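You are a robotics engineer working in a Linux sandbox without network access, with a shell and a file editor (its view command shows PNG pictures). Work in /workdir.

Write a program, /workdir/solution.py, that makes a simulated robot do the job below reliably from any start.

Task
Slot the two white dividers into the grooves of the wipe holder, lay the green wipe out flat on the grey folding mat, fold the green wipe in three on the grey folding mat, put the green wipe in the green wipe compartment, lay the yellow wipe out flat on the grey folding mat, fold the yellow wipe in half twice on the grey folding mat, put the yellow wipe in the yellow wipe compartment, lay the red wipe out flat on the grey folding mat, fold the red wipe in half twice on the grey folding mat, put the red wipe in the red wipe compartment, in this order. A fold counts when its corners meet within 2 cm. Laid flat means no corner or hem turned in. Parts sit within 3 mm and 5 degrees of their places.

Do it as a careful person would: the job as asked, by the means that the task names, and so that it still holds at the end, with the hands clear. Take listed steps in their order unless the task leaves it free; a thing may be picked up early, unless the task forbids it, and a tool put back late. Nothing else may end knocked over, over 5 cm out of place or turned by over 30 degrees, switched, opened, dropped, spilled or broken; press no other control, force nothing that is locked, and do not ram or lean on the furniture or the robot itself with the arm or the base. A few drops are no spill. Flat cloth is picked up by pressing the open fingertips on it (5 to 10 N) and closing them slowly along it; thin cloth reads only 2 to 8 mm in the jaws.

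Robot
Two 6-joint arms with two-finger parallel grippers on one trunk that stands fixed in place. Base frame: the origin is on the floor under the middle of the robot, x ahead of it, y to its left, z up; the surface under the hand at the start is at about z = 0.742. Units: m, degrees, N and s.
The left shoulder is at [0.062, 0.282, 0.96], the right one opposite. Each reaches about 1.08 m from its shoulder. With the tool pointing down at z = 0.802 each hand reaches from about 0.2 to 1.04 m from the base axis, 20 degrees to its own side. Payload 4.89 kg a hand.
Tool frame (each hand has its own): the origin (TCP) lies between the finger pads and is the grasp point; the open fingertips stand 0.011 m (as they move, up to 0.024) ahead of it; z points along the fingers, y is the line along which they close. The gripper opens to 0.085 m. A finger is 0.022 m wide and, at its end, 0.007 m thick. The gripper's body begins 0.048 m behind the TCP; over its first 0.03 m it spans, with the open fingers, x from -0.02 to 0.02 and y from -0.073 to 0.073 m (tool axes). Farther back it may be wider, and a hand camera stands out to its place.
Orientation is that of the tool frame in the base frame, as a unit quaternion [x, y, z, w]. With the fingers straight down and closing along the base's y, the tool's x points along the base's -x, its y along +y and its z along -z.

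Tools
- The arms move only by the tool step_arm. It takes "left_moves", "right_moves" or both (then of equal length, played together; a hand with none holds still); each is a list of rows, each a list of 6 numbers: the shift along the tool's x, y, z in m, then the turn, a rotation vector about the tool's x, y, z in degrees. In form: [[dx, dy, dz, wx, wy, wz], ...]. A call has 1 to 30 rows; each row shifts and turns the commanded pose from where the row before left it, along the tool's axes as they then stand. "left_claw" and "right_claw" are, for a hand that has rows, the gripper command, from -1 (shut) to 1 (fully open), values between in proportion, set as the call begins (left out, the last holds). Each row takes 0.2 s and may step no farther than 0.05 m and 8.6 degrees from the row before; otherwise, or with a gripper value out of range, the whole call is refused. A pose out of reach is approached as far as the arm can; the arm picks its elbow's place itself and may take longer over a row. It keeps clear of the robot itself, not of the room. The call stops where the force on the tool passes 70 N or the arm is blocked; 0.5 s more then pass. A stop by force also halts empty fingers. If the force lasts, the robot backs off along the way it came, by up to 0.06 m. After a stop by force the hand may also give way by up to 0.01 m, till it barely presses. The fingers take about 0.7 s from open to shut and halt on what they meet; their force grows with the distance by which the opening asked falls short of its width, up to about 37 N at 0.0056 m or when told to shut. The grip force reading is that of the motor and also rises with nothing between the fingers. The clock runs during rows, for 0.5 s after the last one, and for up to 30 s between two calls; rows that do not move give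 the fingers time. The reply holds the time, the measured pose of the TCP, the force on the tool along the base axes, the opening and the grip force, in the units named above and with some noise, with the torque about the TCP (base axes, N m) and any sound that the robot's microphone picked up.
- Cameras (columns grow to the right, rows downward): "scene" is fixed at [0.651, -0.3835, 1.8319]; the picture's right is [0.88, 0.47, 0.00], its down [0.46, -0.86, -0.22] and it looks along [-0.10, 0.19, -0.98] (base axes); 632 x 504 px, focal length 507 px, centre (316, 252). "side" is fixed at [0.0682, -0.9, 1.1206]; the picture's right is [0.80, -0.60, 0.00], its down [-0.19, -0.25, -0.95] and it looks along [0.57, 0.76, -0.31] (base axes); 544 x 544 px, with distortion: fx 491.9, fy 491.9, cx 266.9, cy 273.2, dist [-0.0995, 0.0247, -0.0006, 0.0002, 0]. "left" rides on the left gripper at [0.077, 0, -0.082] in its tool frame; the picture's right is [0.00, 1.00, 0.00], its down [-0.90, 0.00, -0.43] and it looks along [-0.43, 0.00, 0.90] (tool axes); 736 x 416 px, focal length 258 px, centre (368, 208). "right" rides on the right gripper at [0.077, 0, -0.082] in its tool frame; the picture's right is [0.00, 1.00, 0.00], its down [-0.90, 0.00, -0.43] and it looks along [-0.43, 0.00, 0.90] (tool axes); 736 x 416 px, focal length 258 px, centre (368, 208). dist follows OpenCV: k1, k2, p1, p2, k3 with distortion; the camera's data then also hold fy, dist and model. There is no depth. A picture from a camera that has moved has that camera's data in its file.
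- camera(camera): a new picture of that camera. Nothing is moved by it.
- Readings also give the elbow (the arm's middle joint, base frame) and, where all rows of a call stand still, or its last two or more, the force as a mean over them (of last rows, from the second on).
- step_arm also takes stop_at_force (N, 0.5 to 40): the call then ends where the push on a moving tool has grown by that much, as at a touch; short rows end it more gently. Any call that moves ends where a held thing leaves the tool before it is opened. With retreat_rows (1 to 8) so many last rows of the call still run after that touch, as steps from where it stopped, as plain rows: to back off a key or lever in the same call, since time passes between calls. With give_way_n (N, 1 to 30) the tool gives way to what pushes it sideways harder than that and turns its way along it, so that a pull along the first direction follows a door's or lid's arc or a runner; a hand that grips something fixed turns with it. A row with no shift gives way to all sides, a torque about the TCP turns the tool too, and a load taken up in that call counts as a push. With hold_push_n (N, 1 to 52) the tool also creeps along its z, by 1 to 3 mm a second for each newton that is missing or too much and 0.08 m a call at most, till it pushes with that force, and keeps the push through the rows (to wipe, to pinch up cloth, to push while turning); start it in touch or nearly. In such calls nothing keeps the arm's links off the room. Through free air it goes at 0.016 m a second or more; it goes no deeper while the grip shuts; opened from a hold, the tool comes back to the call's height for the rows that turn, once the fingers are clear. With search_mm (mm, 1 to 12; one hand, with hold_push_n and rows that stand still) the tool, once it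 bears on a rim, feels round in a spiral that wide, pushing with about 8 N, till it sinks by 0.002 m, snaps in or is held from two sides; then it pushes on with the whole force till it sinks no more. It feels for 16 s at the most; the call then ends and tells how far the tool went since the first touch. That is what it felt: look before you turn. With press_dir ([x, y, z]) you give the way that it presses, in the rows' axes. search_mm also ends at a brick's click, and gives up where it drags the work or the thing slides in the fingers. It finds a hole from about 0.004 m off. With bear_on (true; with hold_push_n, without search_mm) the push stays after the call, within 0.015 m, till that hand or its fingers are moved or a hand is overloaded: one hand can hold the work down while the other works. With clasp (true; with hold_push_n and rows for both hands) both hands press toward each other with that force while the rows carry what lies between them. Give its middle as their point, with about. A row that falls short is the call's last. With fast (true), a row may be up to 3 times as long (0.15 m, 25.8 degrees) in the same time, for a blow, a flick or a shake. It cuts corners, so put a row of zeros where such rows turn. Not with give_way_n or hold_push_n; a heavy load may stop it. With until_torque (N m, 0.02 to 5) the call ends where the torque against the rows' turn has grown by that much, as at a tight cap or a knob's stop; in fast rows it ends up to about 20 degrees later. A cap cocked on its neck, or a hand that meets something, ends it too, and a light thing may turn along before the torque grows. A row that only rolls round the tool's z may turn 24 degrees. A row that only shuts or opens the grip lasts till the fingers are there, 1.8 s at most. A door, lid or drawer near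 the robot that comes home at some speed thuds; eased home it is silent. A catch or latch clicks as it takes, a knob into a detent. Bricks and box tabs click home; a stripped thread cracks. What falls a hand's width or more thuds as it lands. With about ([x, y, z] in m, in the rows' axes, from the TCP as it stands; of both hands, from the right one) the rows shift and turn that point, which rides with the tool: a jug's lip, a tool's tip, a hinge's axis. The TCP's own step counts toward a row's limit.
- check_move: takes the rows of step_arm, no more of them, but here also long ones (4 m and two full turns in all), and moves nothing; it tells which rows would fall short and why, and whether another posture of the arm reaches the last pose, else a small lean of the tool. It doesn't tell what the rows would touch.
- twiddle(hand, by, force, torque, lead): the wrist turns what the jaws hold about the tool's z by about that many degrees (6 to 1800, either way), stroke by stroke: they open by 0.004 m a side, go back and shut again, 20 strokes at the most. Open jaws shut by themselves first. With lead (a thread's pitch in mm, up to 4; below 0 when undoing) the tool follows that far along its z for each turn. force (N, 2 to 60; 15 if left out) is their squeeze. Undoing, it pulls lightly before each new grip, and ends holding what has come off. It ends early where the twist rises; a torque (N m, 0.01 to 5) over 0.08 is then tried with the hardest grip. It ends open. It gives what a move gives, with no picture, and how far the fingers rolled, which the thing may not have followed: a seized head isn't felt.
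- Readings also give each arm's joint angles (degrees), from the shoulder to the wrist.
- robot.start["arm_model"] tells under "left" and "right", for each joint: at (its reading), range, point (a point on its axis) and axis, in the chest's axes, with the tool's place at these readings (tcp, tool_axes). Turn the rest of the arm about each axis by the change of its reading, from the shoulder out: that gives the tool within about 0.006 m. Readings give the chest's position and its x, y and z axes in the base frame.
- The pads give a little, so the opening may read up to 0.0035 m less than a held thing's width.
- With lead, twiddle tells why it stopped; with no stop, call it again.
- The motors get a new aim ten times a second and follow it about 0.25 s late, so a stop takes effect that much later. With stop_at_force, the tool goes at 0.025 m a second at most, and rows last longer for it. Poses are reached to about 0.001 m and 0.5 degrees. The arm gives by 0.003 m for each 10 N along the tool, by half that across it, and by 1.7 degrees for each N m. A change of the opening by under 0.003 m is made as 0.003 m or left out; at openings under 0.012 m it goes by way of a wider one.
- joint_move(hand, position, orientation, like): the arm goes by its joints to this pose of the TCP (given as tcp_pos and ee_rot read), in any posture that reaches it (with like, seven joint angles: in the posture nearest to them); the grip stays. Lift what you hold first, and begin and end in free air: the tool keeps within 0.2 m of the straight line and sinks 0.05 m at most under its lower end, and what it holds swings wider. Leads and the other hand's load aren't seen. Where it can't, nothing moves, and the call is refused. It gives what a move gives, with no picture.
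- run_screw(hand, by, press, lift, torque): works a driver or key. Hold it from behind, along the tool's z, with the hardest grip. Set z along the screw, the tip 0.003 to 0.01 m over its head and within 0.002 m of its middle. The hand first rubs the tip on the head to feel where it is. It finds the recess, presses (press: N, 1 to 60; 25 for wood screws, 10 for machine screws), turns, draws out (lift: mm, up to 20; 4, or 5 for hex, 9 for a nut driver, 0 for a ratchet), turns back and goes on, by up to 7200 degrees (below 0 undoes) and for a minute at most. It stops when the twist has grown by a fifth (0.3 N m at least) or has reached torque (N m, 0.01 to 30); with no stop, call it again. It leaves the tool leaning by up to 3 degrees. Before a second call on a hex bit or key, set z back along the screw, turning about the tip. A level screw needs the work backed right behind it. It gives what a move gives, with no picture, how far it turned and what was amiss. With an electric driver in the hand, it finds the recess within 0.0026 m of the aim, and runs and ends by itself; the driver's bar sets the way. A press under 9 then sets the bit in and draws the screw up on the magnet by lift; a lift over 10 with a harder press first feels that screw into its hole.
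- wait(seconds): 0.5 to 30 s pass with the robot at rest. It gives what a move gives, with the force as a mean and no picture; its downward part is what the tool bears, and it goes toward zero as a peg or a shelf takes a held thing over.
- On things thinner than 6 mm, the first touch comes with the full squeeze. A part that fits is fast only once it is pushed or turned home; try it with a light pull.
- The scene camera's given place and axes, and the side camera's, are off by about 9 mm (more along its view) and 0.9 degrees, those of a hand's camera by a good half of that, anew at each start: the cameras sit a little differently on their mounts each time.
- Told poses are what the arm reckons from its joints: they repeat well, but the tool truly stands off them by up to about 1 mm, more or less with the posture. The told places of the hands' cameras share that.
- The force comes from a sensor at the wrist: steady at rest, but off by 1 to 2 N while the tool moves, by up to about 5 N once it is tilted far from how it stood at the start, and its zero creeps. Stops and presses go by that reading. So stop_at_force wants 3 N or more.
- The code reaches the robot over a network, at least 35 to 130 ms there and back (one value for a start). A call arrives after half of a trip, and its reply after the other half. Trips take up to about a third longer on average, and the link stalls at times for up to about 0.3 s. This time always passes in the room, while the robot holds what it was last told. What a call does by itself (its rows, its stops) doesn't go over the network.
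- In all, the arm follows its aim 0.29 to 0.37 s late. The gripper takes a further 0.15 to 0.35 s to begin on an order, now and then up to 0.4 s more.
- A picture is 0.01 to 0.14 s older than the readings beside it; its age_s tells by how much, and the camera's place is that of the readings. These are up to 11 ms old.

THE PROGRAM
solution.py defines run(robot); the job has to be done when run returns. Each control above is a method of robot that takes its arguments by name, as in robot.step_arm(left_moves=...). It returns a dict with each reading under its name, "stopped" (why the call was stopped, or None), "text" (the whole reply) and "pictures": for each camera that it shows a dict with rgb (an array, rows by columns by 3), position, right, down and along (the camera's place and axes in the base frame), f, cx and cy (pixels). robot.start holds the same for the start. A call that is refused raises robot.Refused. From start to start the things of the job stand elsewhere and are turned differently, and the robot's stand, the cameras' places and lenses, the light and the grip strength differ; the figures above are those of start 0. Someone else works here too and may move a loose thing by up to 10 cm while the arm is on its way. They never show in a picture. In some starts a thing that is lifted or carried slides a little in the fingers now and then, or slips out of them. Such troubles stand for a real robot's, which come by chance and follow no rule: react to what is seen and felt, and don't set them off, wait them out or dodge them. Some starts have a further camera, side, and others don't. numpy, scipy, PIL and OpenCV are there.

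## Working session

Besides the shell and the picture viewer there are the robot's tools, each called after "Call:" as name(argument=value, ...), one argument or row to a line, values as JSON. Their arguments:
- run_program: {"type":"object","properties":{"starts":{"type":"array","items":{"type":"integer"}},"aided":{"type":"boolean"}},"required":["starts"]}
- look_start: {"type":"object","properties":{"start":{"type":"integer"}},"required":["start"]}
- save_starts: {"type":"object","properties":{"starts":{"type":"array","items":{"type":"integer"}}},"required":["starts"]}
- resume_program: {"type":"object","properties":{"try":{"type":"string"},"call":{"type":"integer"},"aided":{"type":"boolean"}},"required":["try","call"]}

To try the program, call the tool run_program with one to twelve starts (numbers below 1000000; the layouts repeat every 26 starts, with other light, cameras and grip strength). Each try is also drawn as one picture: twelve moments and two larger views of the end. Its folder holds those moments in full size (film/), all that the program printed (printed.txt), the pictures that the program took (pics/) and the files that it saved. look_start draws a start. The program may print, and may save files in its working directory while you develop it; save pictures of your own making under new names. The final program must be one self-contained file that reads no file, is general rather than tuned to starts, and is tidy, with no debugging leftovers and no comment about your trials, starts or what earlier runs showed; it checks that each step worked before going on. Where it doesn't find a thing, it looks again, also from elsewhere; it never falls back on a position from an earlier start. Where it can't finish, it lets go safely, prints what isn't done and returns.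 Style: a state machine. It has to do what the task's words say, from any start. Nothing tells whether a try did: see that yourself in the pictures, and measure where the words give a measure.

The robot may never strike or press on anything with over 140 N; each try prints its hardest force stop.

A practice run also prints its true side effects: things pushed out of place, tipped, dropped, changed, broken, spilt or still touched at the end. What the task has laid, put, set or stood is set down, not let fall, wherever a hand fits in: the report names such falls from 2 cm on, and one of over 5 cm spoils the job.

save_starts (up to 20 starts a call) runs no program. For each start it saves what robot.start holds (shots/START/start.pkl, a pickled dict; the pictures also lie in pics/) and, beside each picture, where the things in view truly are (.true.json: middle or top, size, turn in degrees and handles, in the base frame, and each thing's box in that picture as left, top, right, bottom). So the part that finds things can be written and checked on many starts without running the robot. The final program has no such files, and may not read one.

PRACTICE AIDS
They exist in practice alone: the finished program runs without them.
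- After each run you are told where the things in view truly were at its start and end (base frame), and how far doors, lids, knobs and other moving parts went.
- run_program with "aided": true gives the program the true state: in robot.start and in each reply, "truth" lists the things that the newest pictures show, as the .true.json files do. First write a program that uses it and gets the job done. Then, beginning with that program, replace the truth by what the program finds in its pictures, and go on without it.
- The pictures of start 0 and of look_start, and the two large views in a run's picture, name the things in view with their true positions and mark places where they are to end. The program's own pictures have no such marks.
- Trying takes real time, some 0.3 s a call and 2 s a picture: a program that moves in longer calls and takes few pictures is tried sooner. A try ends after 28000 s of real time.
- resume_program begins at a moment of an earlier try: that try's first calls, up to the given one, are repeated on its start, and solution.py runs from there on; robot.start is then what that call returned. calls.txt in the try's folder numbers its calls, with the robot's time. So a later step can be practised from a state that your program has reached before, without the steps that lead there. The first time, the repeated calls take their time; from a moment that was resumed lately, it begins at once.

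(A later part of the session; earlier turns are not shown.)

```bash
cd /workdir && cat final.sh && wc -l src/*.py && cat src/k_job.py
```

```text
#!/bin/bash
# builds the self-contained solution.py
python3 - <<'P'
import glob,re,ast,builtins
text=''.join(open(f).read() for f in sorted(glob.glob('/workdir/src/[a-k]_*.py')))
text='\n'.join(l for l in text.split('\n') if not l.endswith('#DBG'))
text=re.sub(r'\n+(# -{20,})',r'\n\n\n\1',text).rstrip('\n')+'\n'
assert not re.search(r'\bP\[|\bP\.|(?<![.\w])log\(|dbg_|snap\(|TRUTH|truth|open\(\'|import time',text)
tree=ast.parse(text)
defined={n.name for n in ast.walk(tree) if isinstance(n,(ast.FunctionDef,ast.ClassDef))}|{n.id for n in ast.walk(tree) if isinstance(n,ast.Name) and isinstance(n.ctx,ast.Store)}|{n.arg for n in ast.walk(tree) if isinstance(n,ast.arg)}|{(a.asname or a.name) for n in ast.walk(tree) if isinstance(n,(ast.Import,ast.ImportFrom)) for a in n.names}|{n.name for n in ast.walk(tree) if isinstance(n,ast.ExceptHandler)}
used={n.id for n in ast.walk(tree) if isinstance(n,ast.Name) and isinstance(n.ctx,ast.Load)}
attrs={n.attr for n in ast.walk(tree) if isinstance(n,ast.Attribute) and isinstance(n.ctx,ast.Load)}
print('undefined',used-defined-set(dir(builtins)))
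print('unused',sorted(x for x in defined-used-attrs if x and not x.startswith('__')))
print('attrs set, never read',{n.attr for n in ast.walk(tree) if isinstance(n,ast.Attribute) and isinstance(n.ctx,ast.Store)}-attrs)
open('/workdir/solution.py','w').write(text); print(text.count('\n'),'lines; longest',max(map(len,text.split('\n'))))
P
    53 src/a_head.py
   186 src/b_motion.py
   113 src/c_camera.py
   162 src/d_survey.py
    73 src/dbg.py
   131 src/e_cell.py
   285 src/f_dividers.py
   129 src/g_shape.py
   213 src/h_cloth.py
   206 src/i_flat.py
   346 src/j_fold.py
   219 src/k_job.py
  2116 total


# ---------------------------------------------------------------- the job

class State(Enum):
    SURVEY = auto()
    CHECK_SLOT = auto()
    FREE_DIVIDER = auto()
    RAISE_DIVIDER = auto()
    TAKE_DIVIDER = auto()
    SLOT_DIVIDER = auto()
    INSPECT_WIPE = auto()
    DRAW_OUT = auto()
    SPREAD = auto()
    STROKE = auto()
    FOLD = auto()
    CHECK_FOLD = auto()
    TAKE_CORNER = auto()
    FOLD_AGAIN = auto()
    STOW = auto()
    CHECK_STOWED = auto()
    DONE = auto()


# How often a state may be entered for one divider or wipe, and where to go on when it fails.
LIMITS = {State.SURVEY: (3, State.SURVEY),
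          State.CHECK_SLOT: (20, State.CHECK_SLOT),
          State.FREE_DIVIDER: (10, State.CHECK_SLOT),
          State.RAISE_DIVIDER: (20, State.TAKE_DIVIDER),
          State.TAKE_DIVIDER: (16, State.CHECK_SLOT),
          State.SLOT_DIVIDER: (12, State.CHECK_SLOT),
          State.INSPECT_WIPE: (300, State.INSPECT_WIPE),
          State.DRAW_OUT: (70, State.INSPECT_WIPE),
          State.SPREAD: (150, State.INSPECT_WIPE),
          State.STROKE: (70, State.INSPECT_WIPE),
          State.FOLD: (35, State.INSPECT_WIPE),
          State.CHECK_FOLD: (140, State.INSPECT_WIPE),
          State.TAKE_CORNER: (105, State.INSPECT_WIPE),
          State.FOLD_AGAIN: (35, State.INSPECT_WIPE),
          State.STOW: (25, State.CHECK_FOLD),
          State.CHECK_STOWED: (25, State.CHECK_STOWED)}
PATIENCE = 8000             # after so many seconds no new attempt at a wipe is begun
SHAPELESS = (ArithmeticError, IndexError, ValueError, cv2.error)        # what an outline that cannot be measured may raise


class Job:
    """The state machine. Each state's method does one step and returns the next state."""

    def __init__(self, robot):
        self.cell = Cell(robot)
        self.cloth, self.dividers = Cloth(self.cell), Dividers(self.cell)
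        self.slots, self.colours = list(range(len(SLOTS))), list(FOLDS)
        self.visits = Counter()
        self.failures = (StepFailed, robot.Refused, *SHAPELESS)
        self.previous = None
        self.flattener = self.folder = self.sheet = self.grips = None
        self.folds = 0

    def run(self, state=State.SURVEY):
        while state in LIMITS:
            limit, on_failure = LIMITS[state]
            self.visits[state] += 1
            if self.visits[state] > limit:
                break
            log('STATE', state.name, self.colours[:1], round(self.cell.arms.reading['t']))  #DBG
            try:
                following = getattr(self, state.name.lower())()
            except self.failures as failure:
                print(f"{state.name.lower().replace('_', ' ')}: {failure}")
                log('FAILED', failure)  #DBG
                self.free_hands()
                following = on_failure
            self.previous, state = state, following
        self.finish()

    def free_hands(self):
        try:
            if self.slots:
                self.dividers.let_go()
            else:
                self.cloth.let_go()
        except self.failures as failure:
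            print(f"letting go: {failure}")

    def finish(self):
        self.free_hands()
        try:
            self.cell.travel({h: self.cell.parked(h) for h in HANDS})
        except self.failures as failure:
            print(f"parking: {failure}")
        left_over = [f"divider {k + 1}" for k in self.slots] + [f"the {colour} wipe" for colour in self.colours]
        print("Not done: " + ", ".join(left_over) if left_over else "Done.")
        log('END', left_over, round(self.cell.arms.reading['t']))  #DBG

    def next_thing(self):
        self.visits.clear()
        if self.slots:
            return State.TAKE_DIVIDER
        if not self.colours:
            return State.DONE
        self.flattener = Flattener(self.cell, self.cloth, self.colours[0])
        self.folder = Folder(self.cell, self.cloth, self.colours[0])
        return State.INSPECT_WIPE

    def survey(self):
        self.cell.survey()
        return self.next_thing()

    def free_divider(self):
        leaning = self.dividers.find_leaning()
        if not leaning:
            raise StepFailed("no divider was found")
        if off_holder(self.cell.holder, leaning.origin) > 0:
            self.dividers.take_off_rack(leaning, self.visits[State.FREE_DIVIDER] - 1)
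        else:
            self.dividers.stand_up(leaning)
        return State.RAISE_DIVIDER

    def raise_divider(self):
        fallen = self.dividers.find_fallen()
        if fallen:
            self.dividers.stand_up(fallen)
        return State.TAKE_DIVIDER

    def take_divider(self):
        standing = self.dividers.locate(self.slots[0])
        if not standing:
            return State.FREE_DIVIDER
        self.dividers.pick(*standing)
        return State.SLOT_DIVIDER

    def slot_divider(self):
        self.dividers.insert(self.slots[0], self.visits[State.SLOT_DIVIDER] - 1)
        return State.CHECK_SLOT

    def check_slot(self):
        if not self.dividers.is_seated(self.slots[0]):
            return State.RAISE_DIVIDER
        self.slots.pop(0)
        return self.next_thing()

    def find_wipe(self):
        """The wipe's outline: over the mat first, then all over the table, and from close by."""
        cell, colour = self.cell, self.colours[0]
        for hand, place in (("left", (0.0, 0.0)), ("left", (0.1, 0.3)), ("right", (0.05, -0.35)), ("left", (0.3, 0.0))):
            view = cell.look_at(hand, cell.mat.place(place), 0.45)
            shape, whole = wipe_shape(view, colour, cell.holder, cell.mat.origin)
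            if whole and dist(shape.middle, cell.mat.origin) < 0.15:
                return shape
            shape, _ = wipe_shape(view, colour, cell.holder, cell.mat.place((0.15, 0.0)), 0.6)
            if shape:
                hand = "left" if cell.mat.local(shape.middle)[1] > -0.1 else "right"
                view = cell.look_at(hand, shape.middle, 0.36, heading(shape.middle - cell.arms.shoulder[hand][:2]))
                shape, _ = wipe_shape(view, colour, cell.holder, shape.middle, 0.3)
                if shape:
                    return shape
        raise StepFailed(f"the {colour} wipe was not found")

    def inspect_wipe(self):
        if self.cell.arms.reading["t"] > PATIENCE:
            return State.DONE
        mat, shape = self.cell.mat, self.find_wipe()
        dbg_fold(self.cell, self.colours[0], 'look0')  #DBG
        sheet = self.sheet = Sheet(shape)
        on_mat = np.all(np.abs(mat.local(shape.points)) < np.add(MAT_HALF, 0.004))
        log('SHEET', (1000 * sheet.sides).round(), 'miss', (1000 * sheet.missing).round(), 'dent', (1000 * sheet.dents).round(), round(1000 * sheet.skew), on_mat)  #DBG
        if sheet.is_flat() and on_mat and sheet.is_square_to(mat):
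            return State.FOLD
        if sheet.is_open() and on_mat and MOST_MISSING <= sheet.missing.max() < 0.035 and self.previous is not State.STROKE:
            return State.STROKE
        if dist(shape.middle, mat.origin) > 0.2 or self.flattener.is_stuck(shape):
            return State.DRAW_OUT
        self.grips = self.flattener.spreading_grips(shape)
        return State.SPREAD if self.grips else State.DRAW_OUT

    def draw_out(self):
        self.flattener.draw_out(self.sheet.shape)
        return State.INSPECT_WIPE

    def spread(self):
        self.flattener.spread(self.sheet.shape, self.grips)
        return State.INSPECT_WIPE

    def stroke(self):
        self.flattener.stroke_corners(self.sheet)
        return State.INSPECT_WIPE

    def fold(self):
        self.folder.fold(self.sheet)
        self.folds, self.flattener.top_corner = 1, self.folder.top_corner(stowed=False)
        return State.CHECK_FOLD

    def check_fold(self):
        self.sheet = self.folder.measure(self.folds)
        return State.TAKE_CORNER if self.cell.keeper else State.STOW

    def take_corner(self):
        return State.FOLD_AGAIN if self.folder.take_corner(self.sheet) else State.CHECK_FOLD

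    def fold_again(self):
        self.folder.fold_in_half_again(self.sheet)
        self.folds = 2
        return State.CHECK_FOLD

    def stow(self):
        self.folder.stow(self.sheet)
        return State.CHECK_STOWED

    def check_stowed(self):
        if not self.folder.is_stowed():
            print(f"the {self.colours[0]} wipe does not lie well in its compartment")
            self.flattener.top_corner = self.folder.top_corner(stowed=True)
            return State.INSPECT_WIPE
        self.colours.pop(0)
        return self.next_thing()


def run(robot):
    Job(robot).run()
```

```bash
cd /workdir && cat src/f_dividers.py
```

```text
# ---------------------------------------------------------------- dividers

DIVIDER_LENGTH, DIVIDER_THICKNESS, DIVIDER_HEIGHT = 0.164, 0.004, 0.056
SEATED_TOP = 0.800
RACKED_TOP = 0.808
TOPS = (RACKED_TOP, SEATED_TOP, 0.7965)     # of a divider that stands in the rack, in the holder, on the table
GRIP_Z = RIM_Z + 0.002      # of the fingertips on a standing divider
SLOTS = (0.086, -0.086)     # their middles along the line of the grooves
AIMS = ((0.0, 0.0), (0.0, 0.0), (0.002, 0.0), (-0.002, 0.0), (0.0, 0.0015), (0.0, -0.0015))     # off a slot, attempt by attempt
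LEANING_Z, LEANING_WIDTHS = 0.768, (0.018, 0.026, 0.034, 0.044, 0.056)      # the middle of a face that leans, and how it shows from above
# Ways to take it: the fingertips' height, the opening, and the room that the nearer finger leaves to the holder's wall.
LEANING_GRIPS = ((0.7535, 0.075, 0.021), (0.770, 0.040, 0.014), (0.7845, 0.060, -0.03))
END_HOLD = 0.065            # so far from its middle a fallen divider is taken, clear of the rack
SEARCH_PLACES = ((0.1, 0.0), (-0.03, 0.33), (0.0, -0.03), (0.1, 0.15))       # in the holder's frame


def whiteness(rgb):
    """High on white, low on wood, on black and on coloured things."""
    return 2 * rgb.min(axis=-1) - rgb.max(axis=-1)


def on_walls(holder, points):
    """Which points lie on the holder's outer walls or on its middle wall."""
    local = holder.local(points)
    outer = (np.abs(local - HOLDER_MIDDLE) - HOLDER_HALF).max(axis=-1) + 0.002
    return (np.abs(outer) < 0.004) | ((outer < 0) & (local[..., 0] < 0.0) & (np.abs(local[..., 1]) < 0.004))


def off_holder(holder, point):
    """How far the point is outside the holder; below zero it is inside."""
    return (np.abs(holder.local(point) - HOLDER_MIDDLE) - HOLDER_HALF).max()


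def find_faces(view, holder, middle, z, widths, least):
    """Frames (x along the length) of white faces at this height that are as long as a divider and of one of these widths.
    A face counts where at least that share of its border is brighter inside than outside."""
    top = TopView(view, middle, 0.24, z, 0.0015)
    white = whiteness(top.rgb) * ~on_walls(holder, view.on_plane(view.project(top.grid), RIM_Z))
    level = np.percentile(top.rgb.max(axis=2)[top.seen], 60)
    slope = np.array(np.gradient(ndimage.gaussian_filter(np.maximum(white / level, 0.7), 0.8))) * ~grown(~top.seen, 4)
    slope /= np.sqrt((slope ** 2).sum(axis=0) + 0.025 ** 2)
    bulge = -(np.gradient(slope[0], axis=0) + np.gradient(slope[1], axis=1)).astype(np.float32)
    offsets, turns = np.dstack(np.meshgrid(*[np.arange(-60, 61)] * 2)), np.arange(0.0, 180.0, 2.0)

    def fit(turn, width):
        size = np.array([DIVIDER_LENGTH, width]) / top.cell
        shape = np.clip(0.5 - (np.abs(Frame(np.zeros(2), turn).local(offsets)) - size / 2).max(axis=-1), 0, 1)
        return cv2.filter2D(bulge, -1, shape, borderType=cv2.BORDER_CONSTANT) / (2 * size.sum())

    scores = np.array([np.max([fit(turn, width) for width in widths], axis=0) for turn in turns])
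    best, frames = scores.max(axis=0), []
    while best.max() > least:
        row, column = np.unravel_index(best.argmax(), best.shape)
        frames.append(Frame(top.to_table((column, row)), turns[scores[:, row, column].argmax()]))
        P.setdefault('scores', []).append(best.max())  #DBG
        best[top.covered_by(frames[-1], (0.12, max(widths) / 2 + 0.007))] = 0.0
    return frames


def trace_sides(view, frame, z):
    """The line of a divider's top edge, exactly, from a picture taken straight above it; or None."""
    image = whiteness(view.rgb)
    along = np.linspace(-0.065, 0.065, 27)
    for reach in (0.008, 0.003):
        sides = []
        for sign in (-1, 1):
            points = frame.place(np.c_[along, np.full_like(along, sign * DIVIDER_THICKNESS / 2)])
            inward = np.tile(frame.direction((0.0, -sign)), (len(along), 1))
            pixels, found = find_edges(view, image, points, inward, z, reach, 18)
            sides.append((frame.local(view.on_plane(pixels, z)), found))
        (right, on_right), (left, on_left) = sides
        found = on_right & on_left & (np.abs(left[:, 1] - right[:, 1] - DIVIDER_THICKNESS) < 0.0025)
        if found.sum() < 10:
            return None
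        slope, offset = np.polyfit(*((right + left)[found] / 2).T, 1)
        frame = Frame(frame.place((0.0, offset)), frame.turn + np.degrees(slope))
    return frame


def trace_divider(view, frame):
    """The same, with the frame's origin midway between the ends, and the height that their distance tells; or None."""
    frame = trace_sides(view, frame, RACKED_TOP)
    if frame is None:
        return None
    ends = np.array([(-1.0, 0.0), (1.0, 0.0)])
    thin_lines = cv2.morphologyEx(whiteness(view.rgb), cv2.MORPH_TOPHAT, np.ones((1, 13), np.uint8))
    pixels, found = find_edges(view, thin_lines, frame.place(ends * DIVIDER_LENGTH / 2), frame.direction(-ends), RACKED_TOP, 0.018, 12)
    top = min(TOPS, key=lambda z: abs(dist(*view.on_plane(pixels, z)) - DIVIDER_LENGTH))
    first, last = view.on_plane(pixels, top)[:, :2]
    log('trace_divider', frame, found, top, dist(first, last))  #DBG
    if not found.all() or abs(dist(first, last) - DIVIDER_LENGTH) > 0.007:
        return None
    return Frame((first + last) / 2, heading(last - first) % 360), top


class Dividers:
    """Takes dividers from where they stand and slots them into the holder, with the right hand."""
    HAND = "right"
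    OPENING = 0.026

    def __init__(self, cell):
        self.cell, self.arms = cell, cell.arms
        self.taken_from = None  # the pose in which the hand took what it holds
        self.depth = 0.0        # of the fingertips below the divider's top edge

    def slot(self, index):
        return Frame(self.cell.holder.place((0.0, SLOTS[index])), self.cell.holder.turn + 90)

    def look_down_on(self, frame, z):
        """A picture from straight above the length of a divider."""
        pose = Pose(at(frame.place((0.008, 0.0)), z + 0.135), frame.turn)
        self.cell.travel({self.HAND: self.arms.within_reach(self.HAND, pose, spare=0.002)})
        return self.cell.look(self.HAND)

    def search(self, places, z, widths, least):
        """Rough frames of dividers' faces, view by view; those nearest to the grooves come first."""
        cell, holder = self.cell, self.cell.holder
        for place in holder.place(places):
            view = cell.look_at(self.HAND, place, 0.41, holder.turn + 90)
            frames = find_faces(view, holder, place, z, widths, least)
            log('faces', widths, [(holder.local(f.origin).round(3).tolist(), f.turn) for f in frames], np.round(P.pop('scores', []), 2))  #DBG
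            yield from sorted(frames, key=lambda frame: abs(holder.local(frame.origin)[0]))

    def locate(self, index):
        """The top edge of a divider that stands anywhere but in the slots before this one, and its height; or None."""
        for frame in self.search(SEARCH_PLACES, 0.804, [DIVIDER_THICKNESS + 0.001], 0.7):
            if not any(np.all(np.abs(self.slot(k).local(frame.origin)) < (0.05, 0.006)) for k in range(index)):
                traced = trace_divider(self.look_down_on(frame, RACKED_TOP), frame)
                if traced:
                    return traced
        return None

    def carry(self, path, **options):
        stopped = self.arms.move({self.HAND: path}, **options)
        log('DIV', self.arms.opening(self.HAND), [(t['centre'], t['yaw'], t['tilt']) for t in self.arms.reading.get('truth') or [] if t['name'] == 'white divider'])  #DBG
        if self.arms.opening(self.HAND) < 0.001:
            raise StepFailed("the divider slipped from the fingers")
        return stopped

    def grasp(self, pose, opening):
        hand, arms = self.HAND, self.arms
        self.cell.travel(self.cell.make_room({hand: pose.at_height(max(pose.pos[2] + 0.03, SEATED_TOP + 0.05))}), opening=opening)
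        if arms.move({hand: pose}, stop_at_force=8):
            raise StepFailed("the fingers met something above the divider")
        arms.grip([hand], 0.0)
        self.taken_from = pose

    def release(self, opening=OPENING):
        self.taken_from = None
        self.arms.grip([self.HAND], opening)

    def pick(self, frame, top):
        self.grasp(Pose.with_tip(at(frame.origin, GRIP_Z), frame.turn), self.OPENING)
        self.depth = top - GRIP_Z
        self.carry(self.taken_from.raised(RACKED_TOP + DIVIDER_HEIGHT + 0.004 - top), step=0.015)

    def insert(self, index, attempt):
        """Lowers the divider into its grooves, and lets go only once both its ends are in them."""
        hand, arms, slot = self.HAND, self.arms, self.slot(index)
        seated = Pose.with_tip(at(slot.place(AIMS[attempt % len(AIMS)]), SEATED_TOP - self.depth), slot.turn)
        self.carry([seated.shifted(at(slot.direction((0.0, -0.03)), 0.066)), seated.raised(0.052)], step=0.03, ease=2)
        self.carry(seated.raised(-0.006), stop_at_force=8)
        if arms.aim[hand].pos[2] > seated.pos[2] + 0.011:
            raise StepFailed("the divider does not enter its grooves")
        arms.grip([hand], None, rest=3, hold_push_n=15)
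        self.release()
        arms.move({hand: seated.raised(0.06)})

    def is_seated(self, index):
        """Looks whether a divider stands in the slot, then presses both its ends home and feels their height."""
        hand, arms, slot = self.HAND, self.arms, self.slot(index)
        found = trace_sides(self.look_down_on(slot, SEATED_TOP), slot, SEATED_TOP)
        log('seated', found and slot.local(found.origin), [(self.cell.holder.local(np.array(t['centre'])).round(3).tolist(), t['centre'][2], t['yaw'], t['tilt']) for t in TRUTH.get('white divider', [])])  #DBG
        if not found or abs(slot.local(found.origin)[1]) > 0.003 or abs(wrap(found.turn - slot.turn)) > 2.5:
            return False
        heights = []
        for along in (-0.055, 0.055):
            top = Pose.with_tip(at(slot.place((along, FINGER / 2)), SEATED_TOP), slot.turn)
            arms.move({hand: top.raised(0.03)}, opening=0.0)
            arms.move({hand: top.raised(-0.008)}, stop_at_force=12)
            heights.append(arms.measured(hand).tip[2])
            arms.move({hand: top.raised(0.03)})
        log('HEIGHTS', np.round(heights, 4))  #DBG
        return np.abs(np.subtract(heights, SEATED_TOP)).max() < 0.003

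    def find_fallen(self):
        """A rough frame of a divider that lies flat, or None."""
        return next(self.search(SEARCH_PLACES[:2], FLOOR_Z + DIVIDER_THICKNESS, [DIVIDER_HEIGHT], 0.58), None)

    def find_leaning(self):
        """A rough frame of a divider that leans on the rack or on a wall, or None. White labels call for a better fit inside."""
        holder = self.cell.holder
        outside = (frame for frame in self.search(SEARCH_PLACES, LEANING_Z, LEANING_WIDTHS, 0.6) if off_holder(holder, frame.origin) > 0)
        inside = (frame for frame in self.search(SEARCH_PLACES, LEANING_Z, LEANING_WIDTHS, 0.7) if holder.local(frame.origin)[0] > 0.035)
        return next(outside, None) or next(inside, None)

    def take_off_rack(self, frame, attempt):
        """Takes a leaning divider by the end that sticks out past the rack, and sets it down on the mat."""
        hand, arms, holder, mat = self.HAND, self.arms, self.cell.holder, self.cell.mat
        end = max((-END_HOLD, END_HOLD), key=lambda along: abs(holder.local(frame.place((along, 0.0)))[1]))
        off = off_holder(holder, frame.place((end, 0.0)))
        z, opening, room = LEANING_GRIPS[(attempt + int(off < 0.04)) % len(LEANING_GRIPS)]
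        place = frame.place((end, 0.0)) + holder.direction((max(0.0, room + opening / 2 - off), 0.0))
        self.grasp(Pose.with_tip(at(place, z - tip_shortfall(opening)), frame.turn), opening)
        down = Pose.with_tip(at(mat.place((-0.08, 0.05 + end)), MAT_Z), mat.turn + 90)
        self.carry([self.taken_from.at_height(TRAVEL_Z), down.at_height(TRAVEL_Z), down.raised(0.06)], step=0.03, ease=2)
        self.carry(down, stop_at_force=5)
        self.release(arms.opening(hand) + 0.02)
        arms.move({hand: down.raised(0.09)})

    def free_end(self, frame):
        """The frame, with its x pointing away from an end that has room for a finger on each side; or None."""
        holder = self.cell.holder
        if off_holder(holder, frame.origin) > 0:
            return frame
        for turned in (frame, Frame(frame.origin, frame.turn - 180)):
            beside = holder.local(turned.place(((-END_HOLD, -0.054), (-END_HOLD, 0.054)))) - LABELS["green"]
            if np.all(np.abs(beside) < COMPARTMENT_HALF["green"]):
                return turned
        return None

    def draw_clear(self, frame):
        """Feels how high a fallen divider lies, and drags it clear of the walls. Gives its frame and that height."""
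        cell, hand, arms, opening = self.cell, self.HAND, self.arms, 0.08
        for _ in range(5):
            pose = Pose.with_tip(at(frame.origin, MAT_Z - 0.02), frame.turn - 90)
            cell.travel({hand: pose.at_height(SEATED_TOP + 0.03)}, opening=opening)
            arms.move({hand: pose}, stop_at_force=4)
            top = arms.measured(hand).tip[2] + tip_shortfall(opening)
            hemmed_in = self.free_end(frame) is None
            if hemmed_in:
                middle = cell.holder.place((LABELS["green"][0], cell.holder.local(frame.origin)[1] / 2))
                frame, top = Frame(middle, cell.holder.turn + 90), FLOOR_Z + DIVIDER_THICKNESS
                arms.move({hand: Pose(at(middle, arms.aim[hand].pos[2]), frame.turn - 90)}, step=0.01, hold_push_n=8)
            view = cell.look_at(hand, frame.origin, 0.30, frame.turn - 90)
            frames = find_faces(view, cell.holder, frame.origin, top, [DIVIDER_HEIGHT], 0.58)
            log('fallen', round(top, 4), [(cell.holder.local(f.origin).round(3).tolist(), f.turn) for f in frames], np.round(P.pop('scores', []), 2), [(cell.holder.local(np.array(t['centre'])).round(3).tolist(), t['centre'][2], t['yaw'], t['tilt']) for t in TRUTH.get('white divider', [])])  #DBG
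            if not frames:
                break
            frame = frames[0]
            if not hemmed_in and self.free_end(frame):
                return self.free_end(frame), top
        raise StepFailed("the fallen divider could not be drawn clear")

    def stand_up(self, frame):
        """The right hand lifts a fallen divider by its long edges; the left takes it by its faces and stands it on the mat."""
        cell, arms, mat = self.cell, self.arms, self.cell.mat
        frame, top = self.draw_clear(frame)
        tip_z = top - DIVIDER_THICKNESS - 0.001 - tip_shortfall(DIVIDER_HEIGHT)
        self.grasp(Pose.with_tip(at(frame.place((-END_HOLD, 0.0)), tip_z), frame.turn), 0.07)
        if abs(arms.opening("right") - DIVIDER_HEIGHT) > 0.005:
            raise StepFailed("the fingers did not catch the fallen divider")
        offer = Pose.with_tip((0.5, -0.1, TRAVEL_Z), 90.0, (45.0, 0.0))
        take = Pose.with_tip(offer.tip + (0.0, END_HOLD + 0.04, 0.0) - 0.006 * offer.axes[:, 2], -90.0, (-45.0, 0.0))
        back = -take.axes[:, 2]
        self.carry([self.taken_from.at_height(TRAVEL_Z), offer], step=0.03, ease=2)
        cell.travel({"left": take.shifted(0.05 * back)}, opening=self.OPENING)
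        if arms.move({"left": take.shifted(0.004 * back)}, stop_at_force=6):
            raise StepFailed("the left hand met the divider's edge")
        arms.grip(["left"], 0.0)
        if not 0.001 < arms.opening("left") < 0.008:
            raise StepFailed("the left hand did not catch the divider")
        self.release(0.075)
        arms.move({"right": offer.shifted(-0.05 * offer.axes[:, 2])})
        cell.travel({"right": cell.parked("right")})
        stood = Pose.with_tip(at(mat.place((-0.08, 0.05)), MAT_Z + DIVIDER_HEIGHT / 2 + 0.004), mat.turn - 90)
        arms.move({"left": [stood.at_height(TRAVEL_Z), stood.raised(0.02)]}, step=0.03, ease=2)
        arms.move({"left": stood.raised(-0.01)}, stop_at_force=5)
        arms.grip(["left"], self.OPENING)
        arms.move({"left": stood.raised(0.06)})
        log('STOOD', [(t['centre'], t['yaw'], t['tilt']) for t in arms.reading.get('truth') or [] if t['name'] == 'white divider'])  #DBG

    def let_go(self):
        """Frees the hands after a mishap. A divider that is still held goes back where it was taken."""
        hand, arms = self.HAND, self.arms
        if arms.opening("left") < self.OPENING:
            arms.grip(["left"], 0.04)
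        self.cell.travel({"left": self.cell.parked("left")})
        if self.taken_from and arms.opening(hand) > 0.001:
            above = self.taken_from.at_height(TRAVEL_Z)
            arms.move({hand: [arms.aim[hand].at_height(TRAVEL_Z), above, self.taken_from.raised(0.05)]}, step=0.03)
            arms.move({hand: self.taken_from.raised(-0.004)}, stop_at_force=12)
        self.release(arms.opening(hand) + 0.02)
```

```bash
cd /workdir && cat src/a_head.py src/b_motion.py src/e_cell.py | grep -v '#DBG$'
```

```text
"""Slots two dividers into a wipe holder, then flattens, folds and stows three wipes."""
from collections import Counter
from dataclasses import dataclass, replace
from enum import Enum, auto

import cv2
import numpy as np
from scipy import ndimage
from scipy.optimize import least_squares
from scipy.spatial.transform import Rotation

HANDS = ("left", "right")
SIDE = {"left": 1.0, "right": -1.0}
OTHER = {"left": "right", "right": "left"}
UP = np.array([0.0, 0.0, 1.0])


class StepFailed(Exception):
    """A step did not give the result that it should."""


def unit(v):
    v = np.asarray(v, float)
    return v / max(np.linalg.norm(v), 1e-9)


def dist(a, b):
    return float(np.linalg.norm(np.asarray(a) - np.asarray(b)))


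def perp(v):
    return np.array([-v[1], v[0]])


def cross(a, b):
    return a[0] * b[1] - a[1] * b[0]


def heading(v):
    return float(np.degrees(np.arctan2(v[1], v[0])))


def toward(degrees):
    return np.array([np.cos(np.radians(degrees)), np.sin(np.radians(degrees))])


def wrap(degrees, period=360.0):
    return (degrees + period / 2) % period - period / 2


def at(xy, z):
    return np.array([xy[0], xy[1], z], float)


# ---------------------------------------------------------------- arms

FULL_OPENING = 0.085
TIP = 0.024                 # fingertips ahead of the TCP with the jaws nearly shut
FINGER = 0.007              # thickness of a fingertip
TOOL_LENGTH = 0.242         # wrist centre to TCP
WRIST_LINK = 0.100
WRIST_OFFSET = 0.134        # wrist centre beside the plane of the arm
ARM_SPAN = 0.812            # upper arm and forearm, almost stretched
MOST_ROLL = 172.0           # of the last joint


@dataclass(frozen=True)
class Pose:
    """A TCP pose. The hand camera faces along `yaw`; `lean` is the horizontal
    direction in which the fingers point, its length their angle from the vertical."""
    pos: np.ndarray
    yaw: float = 0.0
    lean: tuple = (0.0, 0.0)

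    @property
    def axes(self):
        tilt = Rotation.from_rotvec([self.lean[1], -self.lean[0], 0.0], degrees=True)
        turn = Rotation.from_euler("z", self.yaw, degrees=True)
        return (tilt * turn).as_matrix() @ np.diag([-1.0, 1.0, -1.0])

    @property
    def tip(self):
        return self.pos + TIP * self.axes[:, 2]

    @staticmethod
    def with_tip(tip, yaw=0.0, lean=(0.0, 0.0)):
        pose = Pose(np.asarray(tip, float), yaw, tuple(lean))
        return pose.shifted(-TIP * pose.axes[:, 2])

    @staticmethod
    def from_axes(pos, axes, near_yaw):
        z = axes[:, 2]
        lean = unit(z[:2]) * np.degrees(np.arccos(np.clip(-z[2], -1, 1)))
        turn = Pose(pos, 0.0, lean).axes.T @ axes
        yaw = -np.degrees(np.arctan2(turn[1, 0], turn[0, 0]))
        return Pose(np.array(pos, float), near_yaw + wrap(yaw - near_yaw), tuple(lean))

    def shifted(self, by):
        return replace(self, pos=self.pos + np.asarray(by, float))

    def raised(self, by):
        return self.shifted(by * UP)

    def at_height(self, z):
        return replace(self, pos=at(self.pos, z))

    def blend(self, other, t):
        lean = (1 - t) * np.asarray(self.lean) + t * np.asarray(other.lean)
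        return Pose((1 - t) * self.pos + t * other.pos, (1 - t) * self.yaw + t * other.yaw, tuple(lean))

    def angle_to(self, other):
        halves = [self.blend(other, t).axes for t in (0.0, 0.05, 0.95, 1.0)]
        return float(max(20 * np.degrees(Rotation.from_matrix(a.T @ b).magnitude()) for a, b in (halves[:2], halves[2:])))


def eased(poses, rows):
    if rows == 1:
        return poses
    table = np.array([[*p.pos, p.yaw, *p.lean] for p in poses])
    table = np.pad(table, ((rows - 1, rows - 1), (0, 0)), mode="edge")
    means = np.lib.stride_tricks.sliding_window_view(table, rows, axis=0).mean(axis=-1)
    return [Pose(m[:3], m[3], tuple(m[4:])) for m in means]


def claw_for(opening):
    return float(np.clip(2 * opening / FULL_OPENING - 1, -1, 1))


class Arms:
    """Turns paths of poses into step_arm calls and keeps track of the commanded poses."""

    def __init__(self, robot):
        self.robot = robot
        self.reading = robot.start
        chest = np.array(robot.start["chest position"])
        self.shoulder = {h: chest + robot.start["arm_model"][h]["point"][0] for h in HANDS}
        self.aim = {h: self.measured(h) for h in HANDS}

    def measured(self, hand):
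        axes = Rotation.from_quat(self.reading[hand + "_ee_rot"]).as_matrix()
        joints = self.reading[hand + "_joint angles"]
        return Pose.from_axes(self.reading[hand + "_tcp_pos"], axes, SIDE[hand] * (joints[-1] - joints[0]))

    def opening(self, hand):
        return self.reading[hand + "_opening"]

    def force(self, hand):
        return np.array(self.reading.get(hand + "_mean force", self.reading[hand + "_force"]))

    def posture(self, hand, pose):
        """The distance from the shoulder to the end of the forearm, and the angle of the last joint."""
        x, _, z = pose.axes.T
        centre = pose.pos - TOOL_LENGTH * z
        out = (centre - self.shoulder[hand])[:2]
        azimuth = heading(out) + SIDE[hand] * np.degrees(np.arcsin(min(1.0, WRIST_OFFSET / np.linalg.norm(out))))
        normal = at(perp(toward(azimuth)), 0.0)
        link = unit(np.cross(z, normal))
        forearm_end = centre - WRIST_LINK * link + SIDE[hand] * WRIST_OFFSET * normal
        roll, upright_roll = np.degrees(np.arctan2(np.cross(link, x) @ z, -link @ x)), pose.yaw - azimuth
        return dist(forearm_end, self.shoulder[hand]), upright_roll + wrap(roll - upright_roll)

    def spare_reach(self, hand, pose):
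        """How far the pose is inside the arm's reach (m); below zero it is out of reach."""
        span, roll = self.posture(hand, pose)
        return min(ARM_SPAN - span, span - 0.17, (MOST_ROLL - abs(roll)) / 100)

    def within_reach(self, hand, pose, level=False, spare=0.012):
        """The pose, leaned outward about the fingertips as far as the reach asks for.
        With `level` it leans only about the closing line, so both fingertips stay equally high."""
        out = unit((pose.pos - self.shoulder[hand])[:2])
        if level:
            out = toward(pose.yaw) * np.sign(out @ toward(pose.yaw))
        tries = [Pose.with_tip(pose.tip, pose.yaw, np.asarray(pose.lean) + angle * out) for angle in range(0, 46, 3)]
        fitting = [p for p in tries if self.spare_reach(hand, p) >= spare]
        return fitting[0] if fitting else max(tries, key=lambda p: self.spare_reach(hand, p))

    def move(self, paths, step=0.048, opening=None, rest=0, ease=1, **options):
        """Leads one or both hands through their poses; returns why it was stopped, or None.
        `ease` spreads each change of speed over so many rows, which keeps a hanging cloth from swinging."""
        paths = {h: [p] if isinstance(p, Pose) else list(p) for h, p in paths.items()}
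        turn_step = 24.0 if options.get("fast") else 8.3
        poses = {h: [self.aim[h]] for h in paths}
        for goals in zip(*paths.values()):
            legs = [(h, poses[h][-1], goal) for h, goal in zip(paths, goals)]
            count = max(max(dist(a.pos, b.pos) / step, a.angle_to(b) / turn_step) for _, a, b in legs)
            count = max(1, int(np.ceil(count)))
            for h, a, b in legs:
                poses[h] += [a.blend(b, k / count) for k in range(1, count + 1)]
        for h in paths:
            poses[h] = eased(poses[h], ease) + [poses[h][-1]] * rest
        total = len(next(iter(poses.values()))) - 1
        for first in range(0, total, 30):
            part = {h: poses[h][first:first + 31] for h in paths}
            call = {h + "_moves": [self._row(a, b) for a, b in zip(p, p[1:])] for h, p in part.items()}
            if opening is not None:
                call.update({h + "_claw": claw_for(opening) for h in paths})
            self.reading = self.robot.step_arm(**call, **options)
            for h in paths:
                self._track(h, part[h][-1], pressing=bool(options.keys() & {"hold_push_n", "stop_at_force"}))
            if self.reading["stopped"]:
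                return self.reading["stopped"]
        return None

    def would_meet(self, goals):
        """Whether the arms would be in each other's way with the hands at these poses."""
        if len(goals) < 2:
            return False
        over = {h: self.within_reach(h, goal.raised(0.1)) for h, goal in goals.items()}
        paths = {h: [self.aim[h].blend(over[h], t) for t in (0.0, 0.25, 0.5, 0.75, 1.0)] + [goals[h]] for h in goals}
        reply = self.robot.check_move(**{h + "_moves": [self._row(a, b) for a, b in zip(p, p[1:])] for h, p in paths.items()})
        return "other arm" in reply["text"]

    def swing(self, hand, pose):
        """Takes a hand to the pose by its joints, into the posture that the arm had at the start."""
        self.reading = self.robot.joint_move(hand=hand, position=pose.pos.tolist(), like=list(self.robot.start[hand + "_joint angles"]),
                                             orientation=Rotation.from_matrix(pose.axes).as_quat().tolist())
        self.aim[hand] = self.measured(hand)

    def grip(self, hands, opening, rest=0, **options):
        return self.move({h: self.aim[h] for h in hands}, opening=opening, rest=rest, **options)

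    def _track(self, hand, wanted, pressing):
        """Where the arm did not get to its aim, the robot goes on from where the tool stands."""
        actual = self.measured(hand)
        if pressing:
            along = actual.axes[:, 2]
            actual = actual.shifted(0.0003 * max(0.0, -self.force(hand) @ along) * along)
        arrived = dist(actual.pos, wanted.pos) < 0.0012 and actual.angle_to(wanted) < 0.7
        self.aim[hand] = wanted if arrived else actual

    @staticmethod
    def _row(a, b):
        shift = a.axes.T @ (b.pos - a.pos)
        turn = Rotation.from_matrix(a.axes.T @ b.axes).as_rotvec(degrees=True)
        return [round(float(v), 6) for v in (*shift, *turn)]


# ---------------------------------------------------------------- the work cell

TRAVEL_Z = 0.90             # a TCP at this height clears everything on the table


class Cell:
    """The arms and the cameras, with what is known of the holder and the mat."""

    def __init__(self, robot):
        self.robot = robot
        self.arms = Arms(robot)
        self.errors = {name: np.zeros(7) for name in ("scene", *HANDS)}
        self.gains = {name: np.ones(3) for name in self.errors}
        self.holder = self.mat = None
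        self.keeper = None      # a hand that keeps hold of a wipe while the other one works

    def look(self, camera):
        reply = self.robot.camera(camera=camera)
        picture = dict(reply["pictures"][camera])
        picture["rgb"] = np.asarray(picture["rgb"], np.float32) * self.gains[camera].astype(np.float32)
        if camera in HANDS:
            picture["opening"] = self.arms.opening(camera)
        view = View(camera, picture, self.errors[camera])
        return view

    def travel(self, goals, opening=FULL_OPENING):
        """Takes empty hands to their goals. An arm that is held up backs out, and then takes a new posture."""
        arms = self.arms
        for attempt in range(3):
            stopped = self._lead(goals, opening)
            late = [h for h in goals if dist(arms.measured(h).pos, goals[h].pos) > 0.008]
            if not late:
                return
            for hand in late:
                here = arms.aim[hand]
                arms.move({hand: here.shifted((np.clip(0.5 - here.pos[0], -0.06, 0.06), 0.0, 0.06))})
                if attempt == 1 and arms.aim[hand].pos[2] > TRAVEL_Z:
                    arms.swing(hand, self.parked(hand))
            if stopped and "force" in stopped:
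                break
        raise StepFailed("a hand did not get to its place")

    def _lead(self, goals, opening):
        """Up to a height that is clear, across, and down; returns why it was stopped, or None."""
        arms = self.arms
        low = {h: arms.aim[h].raised(max(0.0, TRAVEL_Z - 0.04 - arms.aim[h].pos[2])) for h in goals}
        if any(dist(low[h].pos, arms.aim[h].pos) > 0.02 for h in goals):
            arms.move({h: arms.within_reach(h, low[h]) for h in goals}, step=0.1, fast=True)
        paths = {}
        for h, goal in goals.items():
            over = [p.at_height(max(p.pos[2], TRAVEL_Z)) for p in (arms.aim[h], goal)]
            paths[h] = [arms.within_reach(h, p) for p in over] + [goal]
        stopped = arms.move(paths, step=0.13, opening=opening, fast=True)
        if not stopped and any(dist(arms.measured(h).pos, goals[h].pos) > 0.008 for h in goals):
            return arms.move(goals, step=0.13, fast=True)
        return stopped

    def parked(self, hand):
        """A pose beside the mat, out of the other hand's way."""
        middle = self.mat.origin if self.mat else (0.55, 0.0)
        return Pose(np.array([0.48, middle[1] + SIDE[hand] * 0.42, 1.05]))

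    def make_room(self, goals):
        """The goals, with a hand that has nothing to do sent out of the way."""
        return {h: self.parked(h) for h in HANDS if h != self.keeper} | goals

    def viewpoint(self, hand, target, height, yaw=0.0, z=MAT_Z):
        """The pose whose camera, `height` above the target, has it in the middle of its clear field."""
        shift = 0.077 - 0.19 * height
        pose = Pose(at(np.asarray(target)[:2] + shift * toward(yaw), z + height - 0.082), yaw)
        return self.arms.within_reach(hand, pose)

    def look_at(self, hand, target, height, yaw=0.0):
        """A picture from above the target, with the other hand out of the way."""
        self.travel(self.make_room({hand: self.viewpoint(hand, target, height, yaw)}))
        return self.look(hand)

    def survey(self):
        """Finds the holder and the mat, and calibrates the cameras on their edges."""
        self.travel({h: self.parked(h) for h in HANDS})
        views = self._first_sight()
        holder, mat = self.holder, self.mat
        rounds = [(mat.origin, 0.45, 0.0, holder.place((-0.03, 0.0)), 0.36, 0.0),
                  (mat.place((0.0, -0.08)), 0.30, -80.0, holder.place((-0.01, -0.08)), 0.24, -90.0),
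                  (mat.place((-0.04, 0.06)), 0.26, 60.0, holder.place((-0.01, -0.02)), 0.22, 90.0)]
        for left_target, left_height, left_yaw, right_target, right_height, right_yaw in rounds:
            self.travel({"left": self.viewpoint("left", left_target, left_height, left_yaw),
                         "right": self.viewpoint("right", right_target, right_height, right_yaw)})
            views += [self.look(h) for h in HANDS]
        holder = find_holder(views[-5]) or holder
        mat = find_mat(views[-6]) or mat
        sightings = []
        for view in views:
            guesses = (self.holder, self.mat) if view.name == "scene" else (holder, mat)
            for marks, guess in zip((HOLDER_MARKS, MAT_MARKS), guesses):
                _, pixels, found = marks.trace(view, guess)
                if found.sum() >= 12:
                    sightings.append((view, marks, pixels, found))
        holder, mat, errors, misfit = adjust(sightings, holder, mat)
        if misfit > 0.0007 or not set(HANDS) <= set(errors):
            raise StepFailed("the pictures of the holder and the mat do not agree")
        self.holder, self.mat = holder, mat
        self.errors.update(errors)
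        for name in self.gains:
            self._balance([v.with_error(self.errors[name]) for v in views if v.name == name])

    def _first_sight(self):
        """A rough idea of the holder and the mat: from the scene camera, else from the hands'."""
        views = [self.look("scene")]
        self.holder, self.mat = find_holder(views[0]), find_mat(views[0])
        if self.holder and self.mat:
            return views
        for hand, y in (("right", -0.35), ("right", -0.1), ("left", 0.1), ("left", 0.35)):
            view = self.look_at(hand, (0.6, y), 0.5)
            self.holder, self.mat = self.holder or find_holder(view), self.mat or find_mat(view)
            if self.holder and self.mat:
                return []
        raise StepFailed("the holder or the mat was not found")

    def _balance(self, views):
        """Takes out a camera's colour cast, with the grey mat as the reference."""
        tops = [TopView(view, self.mat.origin, 0.15, cell=0.005) for view in views]
        grey = np.concatenate([top.rgb[top.seen] for top in tops] or [np.zeros((0, 3))])
        if len(grey) > 200:
            grey = np.median(grey, axis=0)
            self.gains[views[0].name] *= grey.mean() / grey * MAT_TINT
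```

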